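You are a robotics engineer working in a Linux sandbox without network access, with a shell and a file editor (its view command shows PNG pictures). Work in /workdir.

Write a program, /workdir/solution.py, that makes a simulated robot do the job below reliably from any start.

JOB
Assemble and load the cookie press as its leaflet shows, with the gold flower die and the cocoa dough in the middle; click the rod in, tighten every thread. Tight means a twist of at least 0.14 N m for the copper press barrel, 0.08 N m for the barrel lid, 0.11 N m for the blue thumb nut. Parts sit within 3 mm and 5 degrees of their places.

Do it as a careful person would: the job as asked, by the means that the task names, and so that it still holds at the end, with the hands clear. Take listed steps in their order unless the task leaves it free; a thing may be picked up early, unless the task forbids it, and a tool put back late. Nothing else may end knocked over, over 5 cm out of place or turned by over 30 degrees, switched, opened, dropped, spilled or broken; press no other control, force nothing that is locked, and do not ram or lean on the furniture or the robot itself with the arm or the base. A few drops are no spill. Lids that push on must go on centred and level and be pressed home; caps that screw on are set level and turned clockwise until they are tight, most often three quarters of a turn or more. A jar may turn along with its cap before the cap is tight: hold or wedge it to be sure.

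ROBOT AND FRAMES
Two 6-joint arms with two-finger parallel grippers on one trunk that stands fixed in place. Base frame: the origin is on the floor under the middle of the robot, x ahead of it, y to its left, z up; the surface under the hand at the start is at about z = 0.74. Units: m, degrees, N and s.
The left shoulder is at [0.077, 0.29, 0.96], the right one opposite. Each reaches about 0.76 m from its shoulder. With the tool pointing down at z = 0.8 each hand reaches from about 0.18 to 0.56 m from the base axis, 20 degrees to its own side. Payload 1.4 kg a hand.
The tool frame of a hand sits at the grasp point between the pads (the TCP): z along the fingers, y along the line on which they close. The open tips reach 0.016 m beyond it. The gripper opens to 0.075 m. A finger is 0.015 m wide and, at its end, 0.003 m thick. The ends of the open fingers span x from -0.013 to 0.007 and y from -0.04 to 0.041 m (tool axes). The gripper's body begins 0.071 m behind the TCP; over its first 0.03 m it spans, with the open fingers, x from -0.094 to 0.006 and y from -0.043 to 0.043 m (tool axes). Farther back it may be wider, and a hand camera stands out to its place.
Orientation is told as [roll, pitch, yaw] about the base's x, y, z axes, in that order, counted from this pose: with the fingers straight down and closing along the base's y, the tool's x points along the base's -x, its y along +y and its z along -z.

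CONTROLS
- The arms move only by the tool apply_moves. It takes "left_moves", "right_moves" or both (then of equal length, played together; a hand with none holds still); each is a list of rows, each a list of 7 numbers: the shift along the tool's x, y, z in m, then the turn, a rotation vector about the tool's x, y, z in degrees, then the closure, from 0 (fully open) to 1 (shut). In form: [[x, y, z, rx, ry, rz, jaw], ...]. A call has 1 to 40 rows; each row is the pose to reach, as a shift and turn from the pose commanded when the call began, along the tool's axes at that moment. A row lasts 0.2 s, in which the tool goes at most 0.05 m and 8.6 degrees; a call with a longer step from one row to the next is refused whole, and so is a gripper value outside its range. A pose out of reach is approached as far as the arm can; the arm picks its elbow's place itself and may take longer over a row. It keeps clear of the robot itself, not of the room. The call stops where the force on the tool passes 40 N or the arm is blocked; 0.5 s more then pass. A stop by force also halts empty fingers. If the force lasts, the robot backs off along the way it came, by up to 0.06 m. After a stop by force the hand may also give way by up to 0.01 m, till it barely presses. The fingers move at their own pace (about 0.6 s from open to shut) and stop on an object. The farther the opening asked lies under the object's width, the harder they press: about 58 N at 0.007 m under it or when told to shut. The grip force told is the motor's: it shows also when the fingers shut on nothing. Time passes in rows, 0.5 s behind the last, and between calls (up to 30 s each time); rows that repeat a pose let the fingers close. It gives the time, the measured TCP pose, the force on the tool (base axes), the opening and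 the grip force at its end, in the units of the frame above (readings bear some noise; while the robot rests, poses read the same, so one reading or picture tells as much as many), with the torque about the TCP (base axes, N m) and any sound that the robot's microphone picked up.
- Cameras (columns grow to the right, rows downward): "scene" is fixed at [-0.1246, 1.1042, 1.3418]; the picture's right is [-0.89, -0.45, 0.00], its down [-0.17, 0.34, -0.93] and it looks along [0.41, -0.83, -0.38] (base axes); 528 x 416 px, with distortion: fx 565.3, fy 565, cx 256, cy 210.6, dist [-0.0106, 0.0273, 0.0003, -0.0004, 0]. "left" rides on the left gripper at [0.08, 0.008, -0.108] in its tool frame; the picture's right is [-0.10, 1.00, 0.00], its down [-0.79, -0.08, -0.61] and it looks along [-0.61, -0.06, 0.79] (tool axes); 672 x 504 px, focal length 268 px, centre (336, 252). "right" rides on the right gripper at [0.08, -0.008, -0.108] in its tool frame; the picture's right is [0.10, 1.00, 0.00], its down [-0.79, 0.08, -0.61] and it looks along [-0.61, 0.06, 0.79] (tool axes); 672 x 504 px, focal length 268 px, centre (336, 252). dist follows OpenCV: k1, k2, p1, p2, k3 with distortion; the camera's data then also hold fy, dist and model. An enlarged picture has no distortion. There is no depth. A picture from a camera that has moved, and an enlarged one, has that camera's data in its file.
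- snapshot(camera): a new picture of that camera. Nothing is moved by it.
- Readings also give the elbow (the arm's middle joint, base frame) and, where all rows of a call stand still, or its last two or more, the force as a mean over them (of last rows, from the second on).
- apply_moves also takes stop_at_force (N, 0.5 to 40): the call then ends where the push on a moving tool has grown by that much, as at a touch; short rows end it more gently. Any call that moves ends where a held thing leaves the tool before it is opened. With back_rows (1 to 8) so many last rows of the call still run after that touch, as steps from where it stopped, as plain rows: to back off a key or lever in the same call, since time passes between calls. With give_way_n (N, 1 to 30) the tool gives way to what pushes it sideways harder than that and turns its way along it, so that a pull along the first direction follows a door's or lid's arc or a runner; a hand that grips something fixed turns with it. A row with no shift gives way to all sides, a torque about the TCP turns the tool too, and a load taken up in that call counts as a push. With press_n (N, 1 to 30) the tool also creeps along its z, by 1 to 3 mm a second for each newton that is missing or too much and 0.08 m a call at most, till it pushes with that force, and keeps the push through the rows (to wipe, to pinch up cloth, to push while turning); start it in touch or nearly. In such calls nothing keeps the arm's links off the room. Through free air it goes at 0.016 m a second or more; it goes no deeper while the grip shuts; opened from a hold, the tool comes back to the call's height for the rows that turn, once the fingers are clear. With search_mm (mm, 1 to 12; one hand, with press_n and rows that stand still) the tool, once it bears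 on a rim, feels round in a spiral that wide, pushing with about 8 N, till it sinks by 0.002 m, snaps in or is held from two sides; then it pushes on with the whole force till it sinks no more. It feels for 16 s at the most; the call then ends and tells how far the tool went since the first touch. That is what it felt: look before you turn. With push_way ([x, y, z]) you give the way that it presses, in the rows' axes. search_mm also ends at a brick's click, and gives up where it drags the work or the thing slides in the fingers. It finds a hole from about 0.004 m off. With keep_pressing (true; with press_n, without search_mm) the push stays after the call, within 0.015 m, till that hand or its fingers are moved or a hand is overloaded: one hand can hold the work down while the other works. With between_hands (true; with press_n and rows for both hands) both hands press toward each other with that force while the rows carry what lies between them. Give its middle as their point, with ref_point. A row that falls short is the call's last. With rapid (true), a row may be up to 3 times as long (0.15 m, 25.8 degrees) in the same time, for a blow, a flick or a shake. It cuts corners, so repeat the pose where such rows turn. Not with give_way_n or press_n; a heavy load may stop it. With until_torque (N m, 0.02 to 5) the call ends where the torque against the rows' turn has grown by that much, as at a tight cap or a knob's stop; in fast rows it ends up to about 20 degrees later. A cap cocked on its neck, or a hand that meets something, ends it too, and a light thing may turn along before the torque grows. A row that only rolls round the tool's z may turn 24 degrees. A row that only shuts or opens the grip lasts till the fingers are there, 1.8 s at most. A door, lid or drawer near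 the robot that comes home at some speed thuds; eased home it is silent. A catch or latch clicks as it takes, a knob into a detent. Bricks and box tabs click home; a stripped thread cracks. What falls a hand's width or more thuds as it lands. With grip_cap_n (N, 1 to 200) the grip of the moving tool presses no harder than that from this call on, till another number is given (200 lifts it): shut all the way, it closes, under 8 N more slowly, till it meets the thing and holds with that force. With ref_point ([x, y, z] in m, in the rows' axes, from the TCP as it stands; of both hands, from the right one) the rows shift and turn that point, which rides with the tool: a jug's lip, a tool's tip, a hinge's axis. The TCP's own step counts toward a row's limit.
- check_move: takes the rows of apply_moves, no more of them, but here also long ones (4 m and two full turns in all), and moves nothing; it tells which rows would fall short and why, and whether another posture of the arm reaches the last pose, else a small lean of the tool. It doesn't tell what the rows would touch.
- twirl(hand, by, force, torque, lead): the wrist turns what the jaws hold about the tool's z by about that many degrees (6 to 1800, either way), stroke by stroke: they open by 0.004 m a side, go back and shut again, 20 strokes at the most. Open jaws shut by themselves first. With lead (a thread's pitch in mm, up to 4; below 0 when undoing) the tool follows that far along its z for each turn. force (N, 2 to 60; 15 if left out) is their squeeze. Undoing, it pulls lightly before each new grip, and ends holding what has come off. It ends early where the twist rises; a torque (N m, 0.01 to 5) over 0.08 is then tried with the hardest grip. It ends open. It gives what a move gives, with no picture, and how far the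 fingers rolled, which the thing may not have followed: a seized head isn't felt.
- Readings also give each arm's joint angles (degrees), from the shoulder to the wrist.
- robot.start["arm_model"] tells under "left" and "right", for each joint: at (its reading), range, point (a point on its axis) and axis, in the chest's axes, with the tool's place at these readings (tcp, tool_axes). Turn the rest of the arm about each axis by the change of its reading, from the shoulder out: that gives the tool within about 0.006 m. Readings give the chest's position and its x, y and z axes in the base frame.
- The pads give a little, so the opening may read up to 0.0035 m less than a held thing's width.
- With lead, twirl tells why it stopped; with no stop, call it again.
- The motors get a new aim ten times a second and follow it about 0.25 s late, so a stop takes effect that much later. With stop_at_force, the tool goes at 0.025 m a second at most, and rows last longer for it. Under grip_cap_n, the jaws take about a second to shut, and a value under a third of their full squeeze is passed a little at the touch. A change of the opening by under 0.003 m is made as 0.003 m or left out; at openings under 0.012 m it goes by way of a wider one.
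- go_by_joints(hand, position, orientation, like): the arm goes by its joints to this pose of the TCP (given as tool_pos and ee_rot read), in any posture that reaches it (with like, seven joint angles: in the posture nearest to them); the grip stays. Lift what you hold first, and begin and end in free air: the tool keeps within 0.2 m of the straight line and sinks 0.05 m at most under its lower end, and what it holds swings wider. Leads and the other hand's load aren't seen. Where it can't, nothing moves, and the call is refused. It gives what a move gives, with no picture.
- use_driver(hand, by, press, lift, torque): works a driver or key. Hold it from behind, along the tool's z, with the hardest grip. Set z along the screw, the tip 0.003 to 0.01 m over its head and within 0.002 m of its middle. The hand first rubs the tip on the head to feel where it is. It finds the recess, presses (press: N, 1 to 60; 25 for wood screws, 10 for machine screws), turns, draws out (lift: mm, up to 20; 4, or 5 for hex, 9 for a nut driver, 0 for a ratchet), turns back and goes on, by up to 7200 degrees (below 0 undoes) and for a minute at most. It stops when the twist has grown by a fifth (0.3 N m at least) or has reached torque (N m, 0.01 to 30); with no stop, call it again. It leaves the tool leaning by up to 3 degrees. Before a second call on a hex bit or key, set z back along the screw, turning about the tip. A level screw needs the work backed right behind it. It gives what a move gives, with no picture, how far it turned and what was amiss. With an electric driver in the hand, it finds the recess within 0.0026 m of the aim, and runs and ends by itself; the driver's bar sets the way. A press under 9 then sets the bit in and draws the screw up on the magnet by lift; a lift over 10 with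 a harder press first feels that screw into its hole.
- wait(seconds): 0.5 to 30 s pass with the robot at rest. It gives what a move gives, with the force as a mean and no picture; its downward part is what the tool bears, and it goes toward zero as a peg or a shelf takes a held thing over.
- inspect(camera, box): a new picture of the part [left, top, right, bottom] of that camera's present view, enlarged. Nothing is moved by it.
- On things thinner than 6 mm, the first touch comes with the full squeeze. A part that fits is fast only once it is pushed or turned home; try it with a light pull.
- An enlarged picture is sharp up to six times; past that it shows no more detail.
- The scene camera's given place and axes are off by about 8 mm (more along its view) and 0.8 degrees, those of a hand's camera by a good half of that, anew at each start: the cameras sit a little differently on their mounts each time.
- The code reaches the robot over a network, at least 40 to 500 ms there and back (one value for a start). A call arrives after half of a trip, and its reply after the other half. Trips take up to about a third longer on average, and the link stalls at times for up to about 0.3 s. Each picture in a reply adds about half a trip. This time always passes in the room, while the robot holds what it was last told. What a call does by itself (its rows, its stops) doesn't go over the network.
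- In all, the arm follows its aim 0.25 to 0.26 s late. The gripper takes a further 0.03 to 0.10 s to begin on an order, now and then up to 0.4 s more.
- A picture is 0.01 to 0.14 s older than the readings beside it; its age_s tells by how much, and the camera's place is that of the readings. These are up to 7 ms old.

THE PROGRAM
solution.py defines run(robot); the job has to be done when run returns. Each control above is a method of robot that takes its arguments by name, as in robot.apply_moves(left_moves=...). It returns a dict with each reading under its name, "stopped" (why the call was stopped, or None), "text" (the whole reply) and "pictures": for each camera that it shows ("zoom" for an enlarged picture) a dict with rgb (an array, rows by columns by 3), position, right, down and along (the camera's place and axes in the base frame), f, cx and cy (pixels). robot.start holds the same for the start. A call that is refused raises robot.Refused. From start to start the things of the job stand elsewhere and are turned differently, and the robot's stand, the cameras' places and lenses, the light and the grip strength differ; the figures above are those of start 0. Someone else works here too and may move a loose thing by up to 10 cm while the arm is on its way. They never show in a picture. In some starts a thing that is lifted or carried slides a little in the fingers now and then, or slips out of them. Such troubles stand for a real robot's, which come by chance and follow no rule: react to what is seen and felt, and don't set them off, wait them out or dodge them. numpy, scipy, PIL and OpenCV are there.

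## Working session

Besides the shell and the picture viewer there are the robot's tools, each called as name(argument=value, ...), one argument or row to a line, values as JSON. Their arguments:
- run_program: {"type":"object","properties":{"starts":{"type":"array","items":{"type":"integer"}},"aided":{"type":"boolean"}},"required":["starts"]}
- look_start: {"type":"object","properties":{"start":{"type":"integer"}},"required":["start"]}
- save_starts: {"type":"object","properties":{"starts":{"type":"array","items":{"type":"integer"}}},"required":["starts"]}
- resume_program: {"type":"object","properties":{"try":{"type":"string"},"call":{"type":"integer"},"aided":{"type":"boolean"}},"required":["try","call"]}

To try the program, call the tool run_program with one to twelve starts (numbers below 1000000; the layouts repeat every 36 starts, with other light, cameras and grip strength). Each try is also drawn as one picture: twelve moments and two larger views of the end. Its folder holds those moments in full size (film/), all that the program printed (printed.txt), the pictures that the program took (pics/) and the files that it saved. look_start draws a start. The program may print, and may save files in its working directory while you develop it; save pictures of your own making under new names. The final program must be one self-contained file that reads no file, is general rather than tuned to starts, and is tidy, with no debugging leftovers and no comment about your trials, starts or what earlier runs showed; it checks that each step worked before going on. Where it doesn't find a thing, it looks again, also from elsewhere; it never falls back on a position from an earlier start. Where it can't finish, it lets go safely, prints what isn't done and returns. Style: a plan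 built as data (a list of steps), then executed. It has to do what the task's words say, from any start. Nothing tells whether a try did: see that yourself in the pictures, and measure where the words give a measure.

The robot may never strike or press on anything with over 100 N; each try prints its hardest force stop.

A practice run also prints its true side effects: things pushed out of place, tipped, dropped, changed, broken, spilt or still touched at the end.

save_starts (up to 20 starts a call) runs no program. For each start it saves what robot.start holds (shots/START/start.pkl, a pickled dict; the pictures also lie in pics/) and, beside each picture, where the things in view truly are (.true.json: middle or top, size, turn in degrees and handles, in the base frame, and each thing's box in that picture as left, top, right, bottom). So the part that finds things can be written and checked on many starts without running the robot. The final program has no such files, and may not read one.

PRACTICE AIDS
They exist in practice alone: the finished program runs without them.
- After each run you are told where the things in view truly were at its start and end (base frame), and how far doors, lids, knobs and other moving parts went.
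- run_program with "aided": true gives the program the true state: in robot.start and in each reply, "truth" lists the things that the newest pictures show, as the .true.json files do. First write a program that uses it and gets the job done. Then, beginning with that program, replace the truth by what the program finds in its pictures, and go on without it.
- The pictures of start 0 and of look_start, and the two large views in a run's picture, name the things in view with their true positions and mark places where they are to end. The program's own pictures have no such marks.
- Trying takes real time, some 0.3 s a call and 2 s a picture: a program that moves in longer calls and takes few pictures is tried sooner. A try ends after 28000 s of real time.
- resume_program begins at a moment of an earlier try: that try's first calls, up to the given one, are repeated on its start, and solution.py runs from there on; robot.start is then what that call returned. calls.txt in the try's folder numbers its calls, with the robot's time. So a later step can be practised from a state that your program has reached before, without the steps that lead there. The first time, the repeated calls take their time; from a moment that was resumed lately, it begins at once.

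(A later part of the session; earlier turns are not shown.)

```bash
cd /workdir && cat src/hands.py src/planner.py
```

```text
ON_TABLE = np.array([0.004, 0.004, 0.002, 0.004, 0.004, 0.004])
NEARBY = np.array([0.0015, 0.0015, 0.0015, 0.004, 0.004, 0.004])
PERCHED = np.array([0.002, 0.002, 0.003, 0.03, 0.03, 0.004])
IN_HAND = np.array([0.002, 0.0006, 0.002, 0.012, 0.03, 0.01])
SLIPPED = np.array([0.008, 0.002, 0.008, 0.03, 0.15, 0.03])
PAD = np.array([0, 0, 0.012])


def upright(T, position):
    return pose(position, rot(swing(T[:3, 2], UP)) @ T[:3, :3])


def tilt(T):
    return math.degrees(math.acos(min(T[2, 2], 1)))


class Hands:
    """Looking closely, taking, carrying, setting down and turning."""

    def __init__(self, world):
        self.world = world

    def close_up(self, arm, thing, margin):
        corners = thing.corners(self.world.pose_of(thing))
        return arm.picture(corners + margin * unit(corners - corners.mean(0)))

    def spot(self, arm, thing, spread=ON_TABLE, least=0.4):
        """Measure where a thing stands. A lying barrel is also tried end for end."""
        picture, guesses = self.close_up(arm, thing, 2.5 * spread[0]), [thing.T]
        if thing.name == "handle" or tilt(thing.T) > 45:
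            spread = np.r_[spread[:5], 12 * spread[5]]
        if tilt(thing.T) > 45:
            guesses.append(turned(thing.T, math.pi * UP, thing.middle()))
        fits = [self.world.find(picture, thing, spread, guess=guess) for guess in guesses]
        fit = max(filter(None, fits), key=lambda fit: fit.merit, default=None)
        if fit is None or fit.support < least:
            raise Lost(thing, "where it was")
        self.world.move(thing, fit.T)

    def feel(self, arm):
        """Measure how the held part lies in the fingers."""
        thing = arm.held
        if abs(arm.width + 0.0015 - PARTS[thing.name].width) > 0.006:
            raise Lost(thing, "in the fingers")
        picture = self.close_up(arm, thing, 0.008)
        fit = self.world.find(picture, thing, IN_HAND, arm.tool[:3, :3])
        if fit is None or fit.support < 0.5:
            fits = [fit, self.world.find(picture, thing, SLIPPED, arm.tool[:3, :3], count=8)]
            fit = max(filter(None, fits), key=lambda fit: fit.merit, default=None)
        if fit is None or fit.support < 0.25:
            raise Lost(thing, "in the fingers")
        thing.grip = inv(arm.tool) @ fit.T

    def approach(self, arm, goal, rise, opening=None):
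        """Go to a pose that much above the goal, with the other hand out of the way."""
        if not self.world.other(arm).anchored:
            self.world.park(self.world.other(arm))
        if opening:
            arm.open_on_the_way(opening)
        self.world.travel(arm, shifted(goal, rise * UP))

    def rise(self, arm, height):
        """Go straight up, as far as the arm reaches."""
        for share in (1, 0.75, 0.5, 0.25):
            goal = shifted(arm.tool, share * height * UP)
            if arm.chain.solve(goal)[1] > 0.02:
                return arm.slide(goal, speed=0.012)

    def shut(self, arm, thing, force):
        """Close the fingers on a part; gives its pose in the hand."""
        part = PARTS[thing.name]
        if force:
            arm.set_jaw(0, force)
        else:
            arm.pinch(part.width)
        if abs(arm.width + 0.0015 - part.width) > 0.004 or arm.squeeze < 0.8:
            arm.set_jaw(opening_for(thing))
            raise Lost(thing, "between the fingers")
        grip = inv(arm.tool) @ thing.T
        return shifted(grip, [0, -apply(grip, apply(inv(grip), PAD) * UP)[1], 0])

    def take(self, thing, move):
        """Take a part and lift it clear."""
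        arm, part = move.arm, PARTS[thing.name]
        self.approach(arm, move.start @ move.grasp, part.rise, opening_for(thing))
        planned = inv(thing.T) @ move.start
        for spread in (ON_TABLE, NEARBY):
            before = thing.T
            self.spot(arm, thing, np.maximum(spread, PERCHED) if self.world.on_press(thing.middle()) else spread)
            if gap(before, thing.T)[1] > 25:
                raise Trouble(f"the {thing.name} lies the other way round")
            arm.slide(thing.T @ planned @ move.grasp, within=0.0009, point=PAD)
        thing.T = thing.T @ planned
        thing.grip, arm.held = self.shut(arm, thing, part.force), thing
        self.rise(arm, part.rise)
        self.feel(arm)

    def bring(self, arm, T, within=None):
        """Take the held part straight to a pose."""
        arm.slide(T @ inv(arm.held.grip), within, arm.held.grip[:3, 3])

    def lower(self, arm, start, end, step):
        """Take the held part down in steps, until it bears on something. Gives the height that it has got to."""
        thing, forces = arm.held, [arm.force[2]]
        for share in np.linspace(0, 1, int((start[2, 3] - end[2, 3]) / step + 0.5) + 1)[1:]:
            goal = between(start, end, share)
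            arm.follow(arm.line(goal @ inv(thing.grip)), 0.003, learn=False)
            arm.expect_free()
            lag, felt = self.world.pose_of(thing)[2, 3] - goal[2, 3], arm.force[2] - np.median(forces)
            if lag > 0.004 or lag + felt / 1000 > 0.0045:
                break
            forces.append(arm.force[2])
        arm.relax()
        return self.world.pose_of(thing)[2, 3]

    def let_go(self, arm, opening):
        thing = arm.held
        self.world.pose_of(thing)
        arm.set_jaw(opening)
        arm.held = thing.grip = None

    def set_down(self, arm, T):
        """Put the held part on the table."""
        thing, part = arm.held, PARTS[arm.held.name]
        self.approach(arm, T @ inv(thing.grip), part.rise)
        self.feel(arm)
        self.bring(arm, shifted(T, 0.006 * UP), 0.002)
        self.lower(arm, shifted(T, 0.006 * UP), shifted(T, -0.009 * UP), 0.003)
        self.let_go(arm, part.opening)
        thing.T = pose([*thing.T[:2, 3], T[2, 3]], T[:3, :3])
        self.rise(arm, part.rise)
        self.spot(arm, thing)

    def turn_to(self, arm, thing, yaw):
        """Swing the open hand round a part on the press to a yaw, and shut it there. Gives the part's pose in the hand."""
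        part, point = PARTS[thing.name], thing.T[:3, 3]
        grasp = top_grasps(part.tip, [0])[0]
        outward = azimuth(point - arm.base)
        now = outward + wrap(rpy(arm.tool[:3, :3])[2] - outward, 360)
        if abs(now - yaw) > 5:
            path = spun(pose(point), np.linspace(now, yaw, int(abs(now - yaw) / 3) + 2)[1:]) @ grasp
            arm.follow(arm.chain.solve(path)[0], 0.06, steady=True, rapid=True)
            arm.expect_free()
        self.spot(arm, thing, NEARBY, 0.3)
        thing.T = spun(pose(thing.T[:3, 3]), [yaw])[0]
        arm.slide(thing.T @ grasp, within=0.0012, point=PAD)
        return self.shut(arm, thing, THREADS[thing.name].force)

    def twist(self, arm, thing, grip, angles, push, limit):
        """Turn a part clockwise to each of the angles, pushing the harder the more it resists.

        Gives the twist if that passed the limit or the press began to shift, else None."""
        start, pitch = thing.T, THREADS[thing.name].pitch

        def path(a, b):
            angles = np.linspace(a, b, int(abs(b - a) / 3) + 2)[1:]
            parts = [shifted(T, -pitch * angle / 360 * UP) for T, angle in zip(spun(start, -angles), angles)]
            return arm.chain.solve(np.array(parts) @ inv(grip))[0]

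        gone, twist, ended = 0.0, 0.0, False
        if push:
            arm.follow(path(0, 0), 0.02, steady=True, push=push)
        for angle in angles:
            push = min(push * (1.15 if twist > 0.6 * limit else 1), 26)
            arm.follow(path(gone, angle), 0.03 if push else 0.05, steady=True, push=push, rapid=not push)
            arm.expect_free()
            gone, twist, now = angle, arm.torque[2], arm.tool @ grip
            if twist > limit:
                twist = (twist + arm.rest().torque[2]) / 2
            ended = twist > limit or np.linalg.norm((now - start)[:2, 3]) > 0.005 or tilt(now) > 3
            if ended:
                break
        gone -= wrap(math.degrees(angle_about(UP, start[:3, 0], now[:3, 0])) + gone, 360)
        if push or ended:
            arm.follow(path(gone, gone), 0.02, steady=True, push=push / 2)
        thing.T, thing.screwed = shifted(start, -pitch * gone / 360 * UP), thing.screwed + gone
        return twist if ended else None


SHAFT_HOLDS = np.array([pose(0.16 * UP, hand_axes(yaw, -lean)) @ pose([0, 0, -0.006]) for yaw in range(0, 360, 10) for lean in (86, 92)])


def azimuth(way):
    return math.degrees(math.atan2(way[1], way[0]))


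class Move:
    """One way to carry a part: the arm, the part's pose as it is taken, the grasp, and the pose that it is brought to."""

    def __init__(self, cost, arm=None, start=None, grasp=None, end=None):
        self.cost, self.arm, self.start, self.grasp, self.end = cost, arm, start, grasp, end


class Planner:
    """Chooses arms, grasps and places."""

    def __init__(self, world):
        self.world = world
        self.site = None

    def awkwardness(self, arm, tools, rise, width, ignore=()):
        """A cost for each tool pose; infinite where it, or the pose that much above it, is out of the question."""
        flat = tools.reshape(-1, 4, 4)
        both = np.stack([flat, flat + pose(rise * UP) - np.eye(4)])
        q, room = arm.chain.solve(both)
        room = room.min(0)
        cost = np.full(len(flat), np.inf)
        fit = np.flatnonzero((room > 0.05) & (flat[:, 2, 2] < 0.1))
        if len(fit):
            clear = self.world.clearance(arm, q[:, fit], width, ignore=ignore, alone=True).min(0)
            lean = np.degrees(np.arccos(-flat[fit, 2, 2].clip(-1, 1)))
            camera = (both[1, fit] @ arm.mount)[:, 0, 3]
            cost[fit] = np.where(clear > 0.003, (lean / 20) ** 2 + 0.02 / np.maximum(clear, 0.001) + 0.15 / room[fit]
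                                 + 0.3 * q[0, fit, 5] ** 2 + 0.7 * (q[0, fit, 4] - math.pi / 2) ** 2
                                 + 100 * np.maximum(0.18 - camera, 0), np.inf)
        return cost.reshape(tools.shape[:-2])

    def handling(self, arm, thing, T):
        """For each of the part's grasps: the cost of holding it at T, and the turn of T about its own axis that is best for that."""
        part = PARTS[thing.name]
        poses = T @ part.turns
        ignore = [thing] + (self.world.pressed if self.world.on_press(thing.middle(T)) else [])
        cost = self.awkwardness(arm, poses @ part.grasps[:, None], part.rise, opening_for(thing), ignore) + part.askew / 10
        return cost.min(1), poses[np.arange(len(poses)), cost.argmin(1)]

    def fitting(self, arm, thing, ends):
        """For each of the part's grasps: the cost of putting it into the press, and the best of the poses at its entry."""
        part = PARTS[thing.name]
        rise = max(self.world.top() - ends[0, 2, 3], 0) + 0.012
        cost = self.awkwardness(arm, ends @ part.grasps[:, None], rise, part.opening, [thing] + self.world.pressed)
        cost[~part.fit] = np.inf
        return cost.min(1), ends[cost.argmin(1)]

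    def best_move(self, thing, starts, ends):
        """The cheapest pairing of what handling or fitting gave for each arm."""
        moves = [Move(here[k] + there[k], arm, start[k], grasp, end[k])
                 for arm, (here, start), (there, end) in zip(self.world.arms, starts, ends)
                 for k, grasp in enumerate(PARTS[thing.name].grasps)]
        return min(moves, key=lambda move: move.cost)

    def each_arm(self, method, *arguments):
        return [method(arm, *arguments) for arm in self.world.arms]

    def free_spots(self, thing, obstacles, margin, spacing):
        points = GRID[::spacing, ::spacing].reshape(-1, 2)
        points = np.c_[points, np.full(len(points), TABLE + 0.003)]
        room = np.min([other.distance(points) for other in obstacles if other is not thing], 0)
        return points[(self.world.inside(points) > margin + 0.015) & (room > margin)] - 0.003 * UP

    def lies(self, thing, worker):
        """Poses on free spots of the table, handy for the working arm, in which a part can be left."""
        half = {"barrel": 0.03, "handle": 0.03}.get(thing.name, thing.body[0][0].radius)
        spots = self.free_spots(thing, self.world.standing(), half + 0.018, 6)
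        spots = spots[np.linalg.norm(spots - self.site, axis=1) > 0.09 + half]
        far = [np.linalg.norm(spots - arm.base, axis=1) for arm in (worker, self.world.other(worker))]
        order, chosen = np.argsort(np.abs(far[0] - 0.4) + np.maximum(far[1] - 0.48, 0) * 0.5), []
        for spot in spots[order]:
            if len(chosen) < 14 and all(np.linalg.norm(spot - other) > 0.035 for other in chosen):
                chosen.append(spot)
        if thing.name not in ("barrel", "handle"):
            return [pose(spot) for spot in chosen]
        flat = LOOKS[thing.name].lies[0]
        found = [T @ flat for spot in chosen for T in spun(pose(spot), azimuth(worker.base - spot) + np.arange(-90, 91, 30))]
        others = [other for other in self.world.standing() if other is not thing]
        return [T for T in found if min(other.distance(thing.corners(T)).min() for other in others) > 0.012
                and self.world.inside(thing.corners(T)).min() > 0.025]

    def detour(self, thing, worker, ends):
        """The best move to a free spot from which the part can then be brought to the ends; its cost counts both legs."""
        starts, best = self.each_arm(self.handling, thing, thing.T), Move(np.inf)
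        for lie in self.lies(thing, worker):
            there = self.each_arm(self.handling, thing, lie)
            move = self.best_move(thing, starts, there)
            move.cost = 3.5 + 0.3 * move.cost + self.best_move(thing, there, ends).cost
            best = min(best, move, key=lambda move: move.cost)
        return best

    def sweep(self, arm, thing, point, other=None):
        """The widest range of yaws, clockwise, through which an upright hand can turn a part at a point.

        other gives the joint angles of the other arm if it is near."""
        yaws = azimuth(point - arm.base) + np.arange(140, -141, -5)
        q, room = arm.chain.solve(spun(pose(point), yaws) @ top_grasps(PARTS[thing.name].tip, [0])[0])
        width = PARTS[thing.name].opening
        ignore = [thing] + [near for near in self.world.standing() if np.linalg.norm((near.middle() - point)[:2]) < 0.03]
        good = (room > 0.12) & (self.world.clearance(arm, q, width, ignore=ignore, alone=True) > 0.012)
        if other is not None:
            good &= self.world.apart(arm, q, width, other) > 0.012
        runs, count = ndimage.label(good)
        return yaws[runs == np.argmax(np.bincount(runs[good]))] if count else yaws[:0]

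    def hold(self, worker, point, ignore):
        """The cost and the pose of the best hold that the other hand can take of the rod while the nut is screwed on."""
        holder, nut = self.world.other(worker), self.world.named("nut")
        tools = pose(point) @ SHAFT_HOLDS
        q, room = holder.chain.solve(np.stack([tools @ pose([0, 0, -back]) for back in (0, 0.02, 0.06)]))
        best = np.inf, None
        for k in np.flatnonzero(room.min(0) > 0.06):
            clear = self.world.clearance(holder, q[:, k], PARTS["rod"].opening, ignore=ignore, alone=True).min()
            strokes = self.sweep(worker, nut, point + PARTS["nut"].rest * UP, q[0, k]) if clear > 0.005 else []
            if len(strokes) > 10:
                cost = 80 / len(strokes) + 0.15 / room[:, k].min() + 0.01 / clear + 0.7 * (q[0, k, 4] - math.pi / 2) ** 2
                best = min(best, (cost, tools[k]), key=lambda entry: entry[0])
        return best

    def reach(self, thing, worker, parts, site=None):
        """The cost of taking a part when its turn comes: with those before it gone, and the press at the site if one is given.

        The rod cannot be put down on the way, so the same hand has to get it into the press."""
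        world, now = self.world, self.world.things
        world.things = [other for other in now if other.name != "foot" and other not in parts[:parts.index(thing)]]
        if site is not None:
            world.things.append(Thing("press", pose(site), [FOOT] if thing.name in ("die", "barrel") else WHOLE_PRESS))
        costs = []
        for arm in world.arms:
            cost = self.handling(arm, thing, thing.T)[0]
            if thing.name == "rod" and site is not None:
                ends = pose(site + PARTS["rod"].entry * UP) @ TURNS @ PARTS["rod"].grasps[:, None]
                cost = cost + self.awkwardness(arm, ends, 0.02, 0.02, world.things[-1:]).min(1) - 4 * (arm is not worker)
            costs.append(cost.min() + 4 * (arm is not worker))
        world.things = now
        return min(*costs, 60)

    def choose_site(self):
        """Where the press is built, by which arm, and the parts that have to be cleared away from there first."""
        world = self.world
        foot = world.named("foot")
        parts = [thing for name in list(PARTS)[1:] for thing in world.things if thing.name == name]
        loose = [thing for thing in parts if thing.name in ("barrel", "piston", "lid", "handle", "nut")]
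        spots = self.free_spots(foot, [thing for thing in world.things if thing not in loose], 0.052, 4)
        crowd = sum(np.clip((0.1 - thing.distance(spots + 0.005 * UP)) / 0.03, 0, 1.5) for thing in loose)
        ranked = []
        for worker in world.arms:
            far = [np.linalg.norm((spots - arm.base)[:, :2], axis=1) for arm in (worker, world.other(worker))]
            cost = ((far[0] - 0.3) / 0.035) ** 2 + (np.maximum(0.54 - far[1], 0) / 0.03) ** 2 + (np.maximum(far[1] - 0.68, 0) / 0.03) ** 2
            cost += np.maximum(0.3 - spots[:, 0], 0) / 0.03 + np.maximum(0.08 - world.inside(spots), 0) / 0.02
            ranked += [(own + crowding, own, worker, spot) for own, crowding, spot in zip(cost, crowd, spots) if own < 8]
        unhindered = {(thing, arm): self.reach(thing, arm, parts) for thing in parts for arm in {entry[2] for entry in ranked}}
        best, tried = (np.inf,), []
        for _, cost, worker, spot in sorted(ranked, key=lambda entry: entry[0]):
            if len(tried) == 14 or any(np.linalg.norm(spot - other) < 0.02 for other in tried):
                continue
            tried.append(spot)
            cost += self.hold(worker, spot, loose + [foot])[0]
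            cost += 0.3 * self.awkwardness(worker, spun(pose(spot), SPINS) @ PARTS["foot"].grasps[1], 0.03, 0.073, loose + [foot]).min()
            in_the_way = []
            for thing in parts if np.isfinite(cost) else []:
                reach = self.reach(thing, worker, parts, spot)
                if thing in loose and (reach > unhindered[thing, worker] + 5 or thing.distance(spot + 0.005 * UP) < 0.062):
                    in_the_way.append(thing)
                cost += 0.4 * (unhindered[thing, worker] + 6 if thing in in_the_way else reach)
            best = min(best, (cost, spot, worker, in_the_way), key=lambda entry: entry[0])
        if not np.isfinite(best[0]):
            raise Trouble("there is no room to build the press")
        self.site = best[1]
        return best[2:]


def opening_for(thing):
    return 0.06 if thing.name == "handle" else PARTS[thing.name].opening
```

```bash
cd /workdir && cat src/world.py src/eyes.py src/shapes.py && cat exp/clib.py exp/dev.py exp/full.py
```

```text
LIFTS = np.radians([(0, -8, 0, 4, 0, 0), (0, -8, -8, 12, 0, 0), (0, -18, 0, 6, 0, 0), (0, -18, -14, 20, 0, 0), (0, -30, 0, 5, 0, 0),
                    (0, -30, -20, 20, 0, 0), (0, -45, -10, 10, 0, 0)])


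class Thing:
    """Something on the table: a list of (shape, pose) pairs and the pose T of the whole."""

    def __init__(self, name, T=None, shapes=None):
        self.name, self.T = name, T
        self.body = [(shape, np.eye(4)) for shape in shapes or SHAPES[name]]
        self.grip, self.screwed = None, 0.0

    def solids(self, T=None):
        T = self.T if T is None else T
        return [(shape, T @ at) for shape, at in self.body]

    def corners(self, T=None):
        return np.vstack([apply(at, shape.corners) for shape, at in self.solids(T)])

    def middle(self, T=None):
        corners = self.corners(T)
        return (corners.min(0) + corners.max(0)) / 2

    def distance(self, points):
        return np.min([shape.distance(apply(inv(at), points)) for shape, at in self.solids()], 0)


class World:
    """What the robot knows of the table, and moves that keep clear of it."""

    def __init__(self, robot):
        self.robot = robot
        self.left, self.right = self.arms = [Arm(robot, "left"), Arm(robot, "right")]
        self.things, self.pressed = [], []
        self.shelf = Thing("shelf", np.eye(4))
        self.table = None

    def named(self, name):
        return next(thing for thing in self.things if thing.name == name)

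    def on_press(self, point):
        return bool(self.pressed) and np.linalg.norm((point - self.pressed[0].T[:3, 3])[:2]) < 0.03

    def top(self):
        """How high the press reaches."""
        return max(thing.corners()[:, 2].max() for thing in self.pressed)

    def move(self, thing, T):
        """Note a thing's new pose; the foot takes along what is built on it."""
        for rider in self.pressed[1:] if thing.name == "foot" else []:
            rider.T = T @ inv(thing.T) @ rider.T
        thing.T = T

    def inside(self, points):
        """How far the points lie within the table's outline."""
        return -(points[..., :2] @ self.table[:, :2].T + self.table[:, 2]).max(-1)

    def ground(self, thing, point):
        """The height above the table at which a thing would stand at a point."""
        for bed in self.standing():
            if bed.name in BEDS.get(thing.name, ()) and bed.distance(np.r_[point[:2], TABLE + 0.002]) < 0:
                return BEDS[thing.name][bed.name]
        return 0.0

    def other(self, arm):
        return self.right if arm is self.left else self.left

    def standing(self):
        return [thing for thing in self.things if thing.T is not None and thing.grip is None]

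    def clearance(self, arm, q, width=None, ignore=(), alone=False):
        """Least distance of the arm from everything else for each posture in q; alone leaves out its load and the other arm."""
        centres, radii = arm.balls(q, width)
        room = np.minimum((centres[..., 2] - radii - TABLE + 0.006).min(-1),
                          (self.shelf.distance(centres[..., :-8, :]) - radii[:-8]).min(-1))
        if not alone:
            room = np.minimum(room, self.apart(arm, q, width, self.other(arm).q) - 0.005)
        if arm.held and not alone:
            tool = arm.chain.forward(q)
            corners = np.einsum("...ij,nj->...ni", tool[..., :3, :3], arm.held.corners(arm.held.grip)) + tool[..., None, :3, 3]
            room = np.minimum(room, corners[..., 2].min(-1) - TABLE + 0.01)
            centres, radii = np.concatenate([centres, corners], -2), np.r_[radii, np.zeros(corners.shape[-2])]
        for thing in self.standing():
            corners = thing.corners()
            near = np.all((centres > corners.min(0) - 0.08) & (centres < corners.max(0) + 0.08), -1)
            if thing not in ignore and near.any():
                distance = np.full(near.shape, 0.08)
                distance[near] = thing.distance(centres[near])
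                room = np.minimum(room, (distance - radii).min(-1))
        return room

    def apart(self, arm, q, width, others):
        """Least distance of the arm from the other one, whose joint angles are given."""
        (mine, radii), (theirs, sizes) = arm.balls(q, width), self.other(arm).balls(others)
        distance = np.linalg.norm(mine[..., radii > 0.003, None, :] - theirs[sizes > 0.003], axis=-1)
        return (distance - radii[radii > 0.003, None] - sizes[sizes > 0.003]).min((-1, -2))

    def ways_up(self, arm, q):
        """Joint paths that lift the hand from a posture, the lowest first: straight up, or by raising the arm."""
        ways = [np.array([q, np.clip(q + lift, arm.chain.low + 0.03, arm.chain.high - 0.03)]) for lift in LIFTS]
        path, room = arm.chain.solve(np.array([shifted(arm.chain.forward(q), height * UP) for height in np.arange(1, 9) * 0.03]))
        ways += [np.vstack([q, path[:count]]) for count in (2, 4, 6, 8) if room[:count].min() > 0.03]
        return [q[None]] + sorted(ways, key=lambda way: arm.chain.forward(way[-1])[2, 3])

    def travel(self, arm, goal, speed=0.035):
        """Go to a pose by the joints, rising over whatever is in the way."""
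        end, room = arm.chain.solve(goal)
        if room < -0.02:
            raise Trouble(f"the {arm.side} arm cannot reach there")
        ends = self.clearance(arm, np.array([arm.q, end]))
        ups, downs = self.ways_up(arm, arm.q), self.ways_up(arm, end)
        best = None
        for a, b in sorted(np.ndindex(len(ups), len(downs)), key=lambda ab: (max(ab), sum(ab))):
            via = np.vstack([ups[a], downs[b][::-1]])
            path = np.vstack([np.linspace(p, n, int(np.abs(n - p).max() / 0.035) + 2)[1:] for p, n in zip(via, via[1:])])
            at = arm.chain.forward(path)[:, :3, 3]
            gone = np.cumsum(np.linalg.norm(np.diff(at, axis=0, prepend=[arm.tool[:3, 3]]), axis=1))
            wanted = np.minimum(np.minimum(ends[0] + 0.15 * gone, ends[1] + 0.15 * (gone[-1] - gone)) - 0.002, 0.022)
            lack = (wanted - self.clearance(arm, path)).max()
            if best is None or lack < best[0]:
                best = lack, path
            if lack <= 0:
                break
        if best[0] > 0.012:
            raise Trouble(f"the {arm.side} arm has no free way")
        if arm.adrift and ends[0] > 0.012:
            arm.regain_aim()
        arm.follow(best[1], speed)
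        arm.expect_free()
        if arm.adrift and ends[1] > 0.012:
            arm.regain_aim()
            arm.follow([end], speed)

    def park(self, arm):
        goal = pose(arm.base + 0.25 * heading(25 * arm.sign) + 0.98 * UP, hand_axes(25 * arm.sign))
        if gap(arm.tool, goal)[0] > 0.03:
            self.travel(arm, goal)

    def covers(self, picture, thing):
        """Solids that may hide a part of the thing, in the camera's frame."""
        back = inv(picture.T)
        pixels = picture.project(apply(back, thing.corners(self.pose_of(thing))))
        found = list(picture.hand)
        for other in self.things:
            if other is not thing and other.T is not None:
                for shape, T in other.solids(back @ self.pose_of(other)):
                    theirs = picture.project(apply(T, shape.corners))
                    if np.all(theirs.max(0) > pixels.min(0) - 8) and np.all(theirs.min(0) < pixels.max(0) + 8):
                        found.append((shape, T))
        other = self.other(picture.arm)
        return found + [(shape, back @ T) for shape, T in other.hand_solids() + self.shelf.solids()]

    def pose_of(self, thing):
        for arm in self.arms:
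            if arm.held is thing:
                thing.T = arm.tool @ thing.grip
        return thing.T

    def find(self, picture, thing, spread, axes=np.eye(3), guess=None, count=3):
        """Fit a thing near where it should be; spread is along and about the axes. The fit's T is in the base frame."""
        guess = self.pose_of(thing) if guess is None else guess
        back = inv(picture.T)
        fit = locate(picture, thing.body, back @ guess, back @ pose(thing.middle(guess), axes), spread,
                     self.covers(picture, thing), count)
        if fit:
            fit.T = picture.T @ fit.T
        return fit

    def calibrate(self, sightings, pictures):
        """Joint offsets, the arms' stands and the things' places from sightings: (picture, thing, its middle in the camera's frame)."""
        things = list({id(thing): thing for _, thing, _ in sightings}.values())
        which = np.array([things.index(thing) for _, thing, _ in sightings])
        side = np.array([self.arms.index(picture.arm) for picture, _, _ in sightings])
        readings = np.array([picture.reading for picture, _, _ in sightings])
        seen = np.array([point for _, _, point in sightings])
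        middles = np.array([thing.middle() for thing in things])
        sizes = np.array([np.ptp(thing.corners(), axis=0).max() for thing in things])[which]
        far = np.linalg.norm(seen, axis=1)
        doubt = np.tile([0.035] * 6 + [0.003] * 3 + [0.006] * 2 + [0.004] * 3, 2)

        def errors(x):
            places = middles + np.c_[x[28:].reshape(-1, 2), np.zeros(len(things))]
            miss = np.zeros(seen.shape)
            for k, arm in enumerate(self.arms):
                offsets, chain, mount = arm.corrected(x[14 * k:14 * k + 14])
                T = chain.forward(readings[side == k] + offsets) @ mount
                miss[side == k] = np.einsum("nji,nj->ni", T[:, :3, :3], places[which[side == k]] - T[:, :3, 3]) - seen[side == k]
            deep = np.sum(miss * seen, 1) / far
            across = (miss - deep[:, None] * seen / far[:, None]) / (0.0005 + 0.002 * far[:, None])
            return np.r_[across.ravel(), deep / (0.001 + 0.0015 * far ** 2 / sizes)], x[:28] / doubt

        x = np.r_[self.left.errors, self.right.errors, np.zeros(2 * len(things))]
        for scale in (20, 5, 2, 1.5):
            weights = 1 / np.sqrt(1 + (errors(x)[0] / scale) ** 2)
            x = optimize.least_squares(lambda x: np.concatenate([e * w for e, w in zip(errors(x), (weights, 1))]), x,
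                                       x_scale=0.01, max_nfev=8).x
        for arm, found in zip(self.arms, x[:28].reshape(2, 14)):
            arm.errors = found
            arm.offsets, arm.chain, arm.mount = arm.corrected(found)
        for thing, shift in zip(things, x[28:].reshape(-1, 2)):
            thing.T = shifted(thing.T, [*shift, 0])
        for picture in pictures:
            picture.arm.place(picture)


SURVEY = {
    "left": [(2, 14, 76, 71, 101, -87), (60, -7, 109, 74, 119, -69), (13, 2, 91, 80, 92, -13), (12, 23, 65, 81, 83, -13),
             (38, -6, 85, 81, 98, 21), (-3, 8, 88, 77, 81, 34), (22, -10, 101, 81, 87, 39), (40, 11, 85, 80, 94, 73),
             (3, 20, 61, 80, 74, 83), (10, 46, 58, 76, 90, 55), (45, 45, 58, 76, 100, -40), (-11, 45, 60, 80, 75, -80)],
    "right": [(45, 1, 101, 51, 112, -82), (62, 8, 82, 64, 114, -80), (20, 11, 72, 78, 87, -47), (37, 20, 69, 76, 88, -16),
              (41, 37, 41, 81, 76, 37), (34, 28, 60, 81, 66, 50), (39, 18, 76, 79, 80, 50), (13, 9, 88, 70, 60, 53),
              (58, 20, 66, 74, 90, 54), (35, 46, 58, 76, 90, 55), (57, 45, 58, 76, 100, -40), (22, 45, 60, 80, 75, -80)],
}
FROM_AFAR = np.array([0.003, 0.003, 0.0015, 0.01, 0.01, 0.12])
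DIE_SEATS = [pose([x, 0, 0.02]) for x in (-0.08, 0, 0.08)]


class Eyes:
    """Finding the things on the table."""

    def __init__(self, world):
        self.world = world

    def look_round(self, arm, postures):
        pictures = []
        self.world.park(self.world.other(arm))
        for q in np.radians(postures):
            if not arm.held:
                arm.open_on_the_way(0.075)
            if self.world.clearance(arm, q[None])[0] > 0.03:
                self.world.travel(arm, arm.chain.forward(q))
                pictures.append(arm.picture())
        return pictures

    def landmark(self, thing, pictures):
        """Sightings of a thing in pictures whose poses are still some degrees off: those on which most of them agree."""
        found = []
        for picture in pictures:
            for T, score in patches([picture], LOOKS[thing.name], 2):
                way = T[:3, 3] - picture.T[:3, 3]
                side = unit(np.cross(way, UP))
                thing.T = T
                fit = self.world.find(picture, thing, [0.004, 0.004, 0.06 * np.linalg.norm(way), 0.04, 0.04, 0.04],
                                      np.array([side, np.cross(unit(way), side), unit(way)]).T, count=2)
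                if fit and fit.support > 0.55:
                    found.append((picture, fit, score * (fit.support - 0.5)))
        thing.T = None
        if not found:
            return []
        places = np.array([fit.T[:2, 3] for _, fit, _ in found])
        near = spatial.distance.cdist(places, places) < 0.045
        agreed = near[np.argmax(near @ [weight for _, _, weight in found])]
        thing.T = pose([*np.median(places[agreed], 0), TABLE])
        return [(picture, thing, apply(inv(picture.T), thing.middle(fit.T))) for (picture, fit, _), ok in zip(found, agreed) if ok]

    def fits(self, thing, T, pictures, count):
        """Fits of a thing, put at T, in the pictures that show that place best."""
        i, j = np.rint((T[:2, 3] - GRID[0, 0]) / CELL).astype(int).clip(8, np.array(GRID.shape[:2]) - 9)
        weights = [from_above(picture, 0.012)[1][i - 8:i + 9, j - 8:j + 9].min() for picture in pictures]
        thing.T = T
        found = [(pictures[k], self.world.find(pictures[k], thing, FROM_AFAR, count=1))
                 for k in np.argsort(weights)[::-1][:count] if weights[k] > 0]
        return [(picture, fit) for picture, fit in found if fit]

    def search(self, thing, pictures, near=None):
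        """Find a thing by its colour and check it by its edges; near is a place and a distance to keep to."""
        look, before = LOOKS[thing.name], thing.T
        taken = [other for other in self.world.standing() if other is not thing and other.name not in BEDS.get(thing.name, ())
                 and not (thing.name == "foot" and other in self.world.pressed)]
        best = 0.55, None
        for T, score in patches(pictures, look, 10, near):
            if any(other.distance(T[:3, 3] + look.height * UP) < 0.004 for other in taken):
                continue
            for lie in look.lies:
                guess = shifted(T @ lie, self.world.ground(thing, T[:3, 3]) * UP)
                found = [fit for _, fit in self.fits(thing, guess, pictures, 5)]
                merit = np.mean([fit.merit for fit in found] or 0) + 0.2 * score
                if merit > best[0]:
                    turn = np.median([rotvec(fit.T[:3, :3] @ guess[:3, :3].T)[2] for fit in found])
                    shift = np.median([thing.middle(fit.T) for fit in found], 0) - thing.middle(guess)
                    best = merit, shifted(turned(guess, turn * UP, thing.middle(guess)), shift * [1, 1, 0])
            if best[0] > 0.88:
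< truncated lines 285-317 >
... for name in ("die holder", "plate", "cocoa", "honey", "honey", "foot", "lid", "nut", "barrel", "rod holder", "handle", "piston"):
            thing = Thing(name)
            if name == "die holder":
                thing.body += [(DIE, seat) for seat in DIE_SEATS]
            bed = [other for other in world.things if other.name in BEDS.get(name, ())]
            if not self.search(thing, pictures, (bed[0].T[:3, 3], 0.075) if bed else None):
                missing.append(name)
                continue
            world.things.append(thing)
            if name == "die holder":
                self.sort_dies(thing, pictures)
            if name == "rod holder":
                world.things.append(Thing("rod", shifted(thing.T, 0.008 * UP)))
        marks = [thing for thing in world.things if thing.name not in ("rod", "barrel", "plate", "die holder")]
        world.calibrate([(picture, thing, apply(inv(picture.T), thing.middle(fit.T))) for thing in marks
                         for picture, fit in self.fits(thing, thing.T, pictures, 24) if fit.support > 0.55], pictures)
        for thing in world.things:
            if thing.name in ("barrel", "plate", "die holder"):
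                self.search(thing, pictures, (thing.middle(), 0.03))
        if not missing:
            world.named("rod").T[:2, 3] = world.named("rod holder").T[:2, 3]
        self.map_table(pictures)
        return missing

    def sort_dies(self, holder, pictures):
        gold = colour_map(pictures, LOOKS["die"].height, LOOKS["die"].colour)[0]
        seats = [holder.T @ seat for seat in DIE_SEATS]
        seats.sort(key=lambda T: -gold[np.linalg.norm(GRID - T[:2, 3], axis=-1) < 0.02].mean())
        holder.body = holder.body[:1]
        self.world.things += [Thing(name, T) for name, T in zip(("die", "other die", "other die"), seats)]

    def map_table(self, pictures):
        """The table's outline, and blocks for whatever else stands on it: a large one is the leaflet, leaning back."""
        share, weight = colour_map(pictures, 0.0, bare)
        free = cv2.morphologyEx(np.uint8(share > 0.5), cv2.MORPH_OPEN, np.ones((5, 5)))
        labels, _ = ndimage.label(free)
        top = labels == np.argmax(np.bincount(labels[labels > 0]))
        self.world.table = spatial.ConvexHull(GRID[top]).equations
        known = np.zeros(top.shape, np.uint8)
        for thing in self.world.things:
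            cv2.fillConvexPoly(known, cv2.convexHull(np.int32((thing.corners()[:, :2] - GRID[0, 0]) / CELL)[:, ::-1].copy()), 1)
        rest = (share < 0.3) & (weight > 0.05) & (self.world.inside(GRID) > 0.006) & (cv2.dilate(known, np.ones((7, 7))) == 0)
        labels, count = ndimage.label(cv2.morphologyEx(np.uint8(rest), cv2.MORPH_OPEN, np.ones((9, 9))))
        for cells in (GRID[labels == k + 1] for k in range(count)):
            plan = cells[spatial.ConvexHull(cells).vertices] * 1000
            height = 265 if np.ptp(cells[:, 1]) > 0.25 and len(cells) * CELL ** 2 > 0.025 else 45
            corners = np.vstack([np.c_[plan, np.zeros(len(plan))], np.c_[plan + [0.55 * height, 0], np.full(len(plan), height)]])
            self.world.things.append(Thing("clutter", pose(TABLE * UP), [Block(corners)]))


def rounded(length, width, radius):
    a = np.radians([0, 30, 60, 90])
    corner = np.array([length, width]) / 2 - radius + radius * np.stack([np.cos(a), np.sin(a)], 1)
    half = np.vstack([corner, corner[::-1] * [-1, 1]])
    return np.vstack([half, -half])


def rectangle(length, width):
    return np.array([(1, 1), (-1, 1), (-1, -1), (1, -1)]) * [length / 2, width / 2]


FOOT = Turned([(39, 0), (40, 0), (40, 3), (28.5, 15.6), (28.5, 32), (27.5, 33), (25.7, 33), (24.5, 31.5), (24.5, 17),
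               (20, 17), (20, 13), (25, 13)], [1, 2, 5, 6, 9, 10], [2, 3])
DIE = Turned([(0, 0), (22.5, 0), (23.5, 1), (23.5, 6.8), (20.3, 6.8), (20.3, 1.9), (0, 1.9)], [2, 3, 4, 5], [2])
BARREL = Turned([(22, 0), (23.2, 0), (23.7, 0.9), (23.7, 9), (24, 9.2), (24, 97.5), (26.5, 100), (24, 101), (24, 111.3),
                 (23.3, 112), (22, 112)], [0, 2, 6, 7, 9, 10], [4, 7])
DOUGH = Turned([(0, 0), (18, 0), (19.5, 1.6), (19.5, 25.2), (18.3, 28.6), (10, 29.7), (0, 30)], [], [2], soft=[1, 2, 3, 4])
PISTON = Turned([(0, 0), (19.5, 0), (20.5, 1.4), (20.5, 10), (19.5, 11), (9, 11), (9, 26), (6.35, 26), (5.3, 25), (5.3, 11),
                 (0, 11)], [2, 3, 4, 6, 7, 8], [2, 5])
SHAFT = Turned([(0, 0), (5, 0), (5, 71.9), (0, 71.9)], [1, 2], [1])
SQUARE = prism(rectangle(7.07, 7.07), 72, 82, uprights=True, floor=False)
STUD = Turned([(0, 82.1), (2.85, 82.1), (2.85, 84.5), (2.85, 92.5), (2, 94), (0, 94)], [4], [2, 3])
LID = Turned([(25, 0), (27, 0), (28.2, 1.5), (28.2, 12.8), (26.7, 15.4), (10.9, 15.4), (9.9, 22.3), (6.5, 22.3), (5.6, 21.3),
              (5.6, 12), (25, 12)], [4, 5, 6, 7, 8], [2], soft=[1, 2, 3])
HANDLE = prism(rounded(88, 20, 8), 0, 12, [rectangle(9, 9)])
NUT = Turned([(0, 0), (11.5, 0), (12.6, 1.5), (12.6, 12.7), (11.5, 14.7), (6, 16.8), (0, 17)], [], [2], soft=[1, 2, 3, 4, 5])
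PLATE = Turned([(0, 0), (62, 0), (83, 8), (83, 11), (76, 11), (60, 3.7), (0, 3.7)], [3], [])
ROD_HOLDER = prism(rectangle(56, 56), 0, 32, uprights=True)
DIE_HOLDER = prism(rectangle(236, 60), 0, 12, uprights=True)
SHELF = prism(rectangle(300, 920), 820, 895)
PALM_POINT = np.array([-0.025, 0, -0.064])
def over_rod(job, gap_):
    rod, arm = job.world.named('rod'), job.worker
    tools = pose(apply(rod.T, [0, 0, 0.106])) @ TURNS @ pose(axes=FINGERS_DOWN) @ pose(-PALM_POINT)
    costs = job.planner.awkwardness(arm, tools, 0.08, 0.05, job.world.pressed)
    job.hands.approach(arm, tools[costs.argmin()], 0.08, 0.05)
    job.hands.spot(arm, job.foot, least=0.3)
    job.hands.spot(arm, rod, PERCHED, least=0.3)
    return arm, pose(apply(rod.T, [0, 0, 0.094]), tools[costs.argmin(), :3, :3]) @ pose(-PALM_POINT)

def tap(arm, touch, g, D, hold=0):
    arm.heard = ''
    arm.slide(shifted(touch, g * UP), within=0.0015, point=PALM_POINT); arm.relax()
    g0 = (arm.tool - touch)[2, 3]
    low = arm.chain.solve(shifted(arm.chain.forward(arm.aim), -D * UP))[0]
    arm.send(np.array([low] * (1 + hold) + [arm.aim]), rapid=True)
    print('D %.0f gap %.1f' % (D * 1000, g0 * 1000), 'after %.1f' % ((arm.tool - touch)[2, 3] * 1000), arm.heard, (arm.stopped or '')[:70])
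    return arm.heard
def ramp(arm, touch, top=0.05):
    arm.heard = ''
    arm.slide(shifted(touch, 0.006 * UP), within=0.0015, point=PALM_POINT); arm.relax()
    A = arm.chain.forward(arm.aim); out = []
    for d in np.arange(0.004, top, 0.002):
        arm.send(np.array([arm.chain.solve(shifted(A, -d * UP))[0]] * 4))
        out.append('%.0f:%.1f/%.1f' % (d * 1000, (arm.tool - touch)[2, 3] * 1000, arm.force[2]))
        if arm.heard: break
    print(' '.join(out), arm.heard)
def shove(arm, touch, g, F):
    arm.heard = ''
    arm.slide(shifted(touch, (g + 0.004) * UP), within=0.0015, point=PALM_POINT)
    arm.slide(shifted(touch, g * UP), within=0.001, point=PALM_POINT); arm.relax()
    g0 = apply(arm.tool, PALM_POINT) - apply(touch, PALM_POINT)
    arm.send(np.array([arm.aim + arm.bearing(arm.q, PALM_POINT, F), arm.aim]), rapid=True)
    print('F %.0f gap' % F, g0 * 1000, 'after', (apply(arm.tool, PALM_POINT) - apply(touch, PALM_POINT)) * 1000, arm.heard, (arm.stopped or '')[40:90])
    return arm.heard


import pickle, time, base64, zlib, os
np.set_printoptions(precision=2, suppress=True, linewidth=200)
class Logged:
    def __init__(self, robot):
        self._r = robot; self.Refused = robot.Refused; self.start = robot.start
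        self._f = open('log.pkl', 'wb'); self.n = 0; self.t = 0; self.truth = robot.start.get('truth')
        self._put('start', {}, robot.start)
    def _put(self, name, kw, r):
        r = dict(r); r['pictures'] = {k: {a: b for a, b in v.items() if a != 'rgb'} for k, v in (r.get('pictures') or {}).items()}
        pickle.dump((self.n, name, kw, r), self._f); self._f.flush()
    def note(self, tag, data):
        pickle.dump((self.n, 'note', tag, data), self._f); self._f.flush()
    def __getattr__(self, name):
        f = getattr(self._r, name)
        def call(**kw):
            t0 = time.time(); r = f(**kw); r['real'] = time.time() - t0; self.n += 1; self.t = r.get('t', self.t); self._put(name, kw, r); [say('  HEARD', l) for l in r['text'].splitlines() if 'heard' in l]; r['stopped'] and say('  STOPPED', r['stopped']); self.truth = r.get('truth', self.truth); return r
        return call
def say(*a):
    with open('trace.txt', 'a') as f: _print('[%d]' % LOG.n, *a, file=f)
_print = print
def print(*a): say('!!', *a); _print('[%d]' % LOG.n, *a)
NAMES = {'cookie press foot': 'foot', 'flower die': 'die', 'star die': 'other die', 'ribbon die': 'other die', 'honey dough round': 'honey',
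         'cocoa dough round': 'cocoa', 'press piston': 'piston', 'press handle': 'handle', 'copper press barrel': 'barrel', 'piston rod': 'rod',
         'barrel lid': 'lid', 'blue thumb nut': 'nut', 'dough plate': 'plate', 'rod holder': 'rod holder', 'die holder': 'die holder'}
def true_things(truth):
    out = []; had = set()
    for t in truth:
        n = NAMES.get(t['name']); key = (t['name'], tuple(t['centre']))
        if not n or key in had: continue
        had.add(key)
        th = Thing(n); c = np.array(t['centre']); R = rot(UP * math.radians(t['yaw']))
        if n == 'barrel':
            R = R @ rot(UP * math.pi) @ rot([0, math.radians(88.5), 0]); th.T = pose([c[0], c[1], 0.7652] - 0.056 * R[:, 2], R)
        else:
            z = {'die': .76, 'other die': .76, 'honey': .7437, 'cocoa': .7437, 'rod': .748}.get(n, .74)
            th.T = pose([c[0], c[1], z], R @ rot(UP * math.pi / 2) if n == 'die holder' else R)
        out.append(th)
    return out
def tell_truth(*names):
    LOG.snapshot(camera='scene')
    for t in LOG.truth or []:
        if NAMES.get(t['name']) in names: say('   true', NAMES[t['name']], t['centre'], 'yaw', t['yaw'], 'tilt', t.get('tilt'), t.get('foot_top_z'))
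def draw(pic, solids, covers=(), img=None, col=(255, 0, 255)):
    img = pic.rgb.copy() if img is None else img
    o, P, t, g = visible_edges(pic, solids, covers, spacing=6)
    if len(o):
        for x, y in edge_pixels(pic, [T for _, T in solids], o, P, t)[0]: cv2.circle(img, (int(x * 16), int(y * 16)), 14, col, -1, cv2.LINE_AA, 4)
    return img
_find = World.find
def find(self, picture, thing, spread, *a, **kw):
    guess = kw.get('guess'); guess = self.pose_of(thing) if guess is None else guess
    fit = _find(self, picture, thing, spread, *a, **kw)
    if not hasattr(picture, 'n'): picture.n = LOG.n
    LOG.note('find', dict(n=picture.n, name=thing.name, C=picture.T, guess=guess, T=fit and fit.T, support=fit and fit.support, tool=picture.arm.tool, side=picture.arm.side, width=picture.arm.width, spread=spread))
    if fit and picture.zoom > 1.05:
        picture.drawn = draw(picture, thing.solids(inv(picture.T) @ fit.T), self.covers(picture, thing), getattr(picture, 'drawn', None), (0, 255, 0) if thing.grip is not None else (255, 0, 255))
        cv2.imwrite('fit_%03d.jpg' % picture.n, picture.drawn[..., ::-1])
        if VERBOSE: say('  find', thing.name, 'sup %.2f seen %.0f' % (fit.support, fit.seen * 1000), 'shift', (thing.middle(fit.T) - thing.middle(guess)) * 1000, 'turn', np.degrees(rotvec(fit.T[:3, :3] @ guess[:3, :3].T)))
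    return fit
World.find = find
VERBOSE = True
class Saver(pickle.Pickler):
    def persistent_id(self, o):
        if isinstance(o, Logged): return ('robot',)
        if isinstance(o, (Turned, Block, Part)) :
            for k, v in globals().items():
                if v is o: return ('global', k)
            for k, v in PARTS.items():
                if v is o: return ('part', k)
        if isinstance(o, Picture): return ('none',)
        if isinstance(o, type) and globals().get(o.__name__) is o and o.__module__ == World.__module__: return ('global', o.__name__)
class Loader(pickle.Unpickler):
    def persistent_load(self, p):
        return LOG if p[0] == 'robot' else None if p[0] == 'none' else PARTS[p[1]] if p[0] == 'part' else globals()[p[1]]
def save_state(job, tag):
    with open('state_%s.pkl' % tag, 'wb') as f: Saver(f, 2).dump((LOG.n, job))
    say('== state', tag, 't %.0f real %.0f s' % (LOG.t, time.time() - T0))
def load_state():
    import io
    n, job = Loader(io.BytesIO(zlib.decompress(base64.b64decode(STATE)))).load(); LOG.n = n
    return job
def begin(robot):
    global LOG, T0
    LOG = Logged(robot); T0 = time.time()
    return LOG
_send = Arm.send
def send(self, aims, **options):
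    before = self.reading, self.aim, self.adrift
    _send(self, aims, **options)
    LOG.note('send', dict(side=self.side, q0=before[0], aim0=before[1], adrift=before[2], aims=aims, q1=self.reading, options=options, force=self.force, torque=self.torque, held=self.held and self.held.name))
Arm.send = send

def traced(cls, name, show):
    f = getattr(cls, name)
    def g(self, *a, **kw):
        r = f(self, *a, **kw)
        say(' ', name, *show(self, r, *a, **kw)); return r
    setattr(cls, name, g)
traced(Hands, 'take', lambda s, r, thing, move: (thing.name, move.arm.side, 'cost %.1f lean %.0f' % (move.cost, tilt(move.start @ move.grasp @ pose(axes=FINGERS_DOWN))), 'w %.1f f %.1f' % (move.arm.width * 1000, move.arm.squeeze),
       'grip err', (inv(thing.grip) @ inv(move.grasp))[:3, 3] * 1000, np.degrees(rotvec((inv(thing.grip) @ inv(move.grasp))[:3, :3]))))
traced(Hands, 'lower', lambda s, r, arm, start, end, step: ('from %.1f to %.1f reached %.1f' % tuple((z - TABLE) * 1000 for z in (start[2, 3], end[2, 3], r)), 'off', (arm.held.T - end)[:2, 3] * 1000, 'tilt %.1f' % tilt(arm.held.T), 'F', arm.force))
traced(Hands, 'twist', lambda s, r, arm, thing, grip, angles, push, limit: (thing.name, 'asked %.0f screwed %.0f' % (angles[-1], thing.screwed), 'result', r, 'tq', arm.torque, 'F', arm.force, 'w %.1f' % (arm.width * 1000)))
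traced(Job, 'in_place', lambda s, r, thing, arm=None: (thing.name, r, (inv(s.foot.T) @ thing.T)[:3, 3] * 1000, 'tilt %.1f' % tilt(inv(s.foot.T) @ thing.T)))
traced(Planner, 'choose_site', lambda s, r: (r[0].side, s.site, [t.name for t in r[1]]))
traced(Job, 'read_square', lambda s, r, arm, rod: ('yaw %.1f' % (azimuth(rod.T[:3, 0]) % 90),))
def dev_run(robot, first=0, last=len(PLAN)):
    import traceback
    robot = begin(robot)
    job = load_state() if STATE else Job(robot)
    for count, (action, name) in list(enumerate(PLAN))[first:last]:
        try:
            say('== step', count, action, name)
            job.do(action, name)
            save_state(job, '%02d' % (count + 1))
        except (Trouble, robot.Refused):
            say(traceback.format_exc())
            job.give_up()
            print('Not done from', action, name)
            return job
        except Exception:
            print(traceback.format_exc()[-900:])
            return job
    print('done t %.0f real %.0f' % (LOG.t, time.time() - T0))
    return job
def run(robot):
    dev_run(robot)
```

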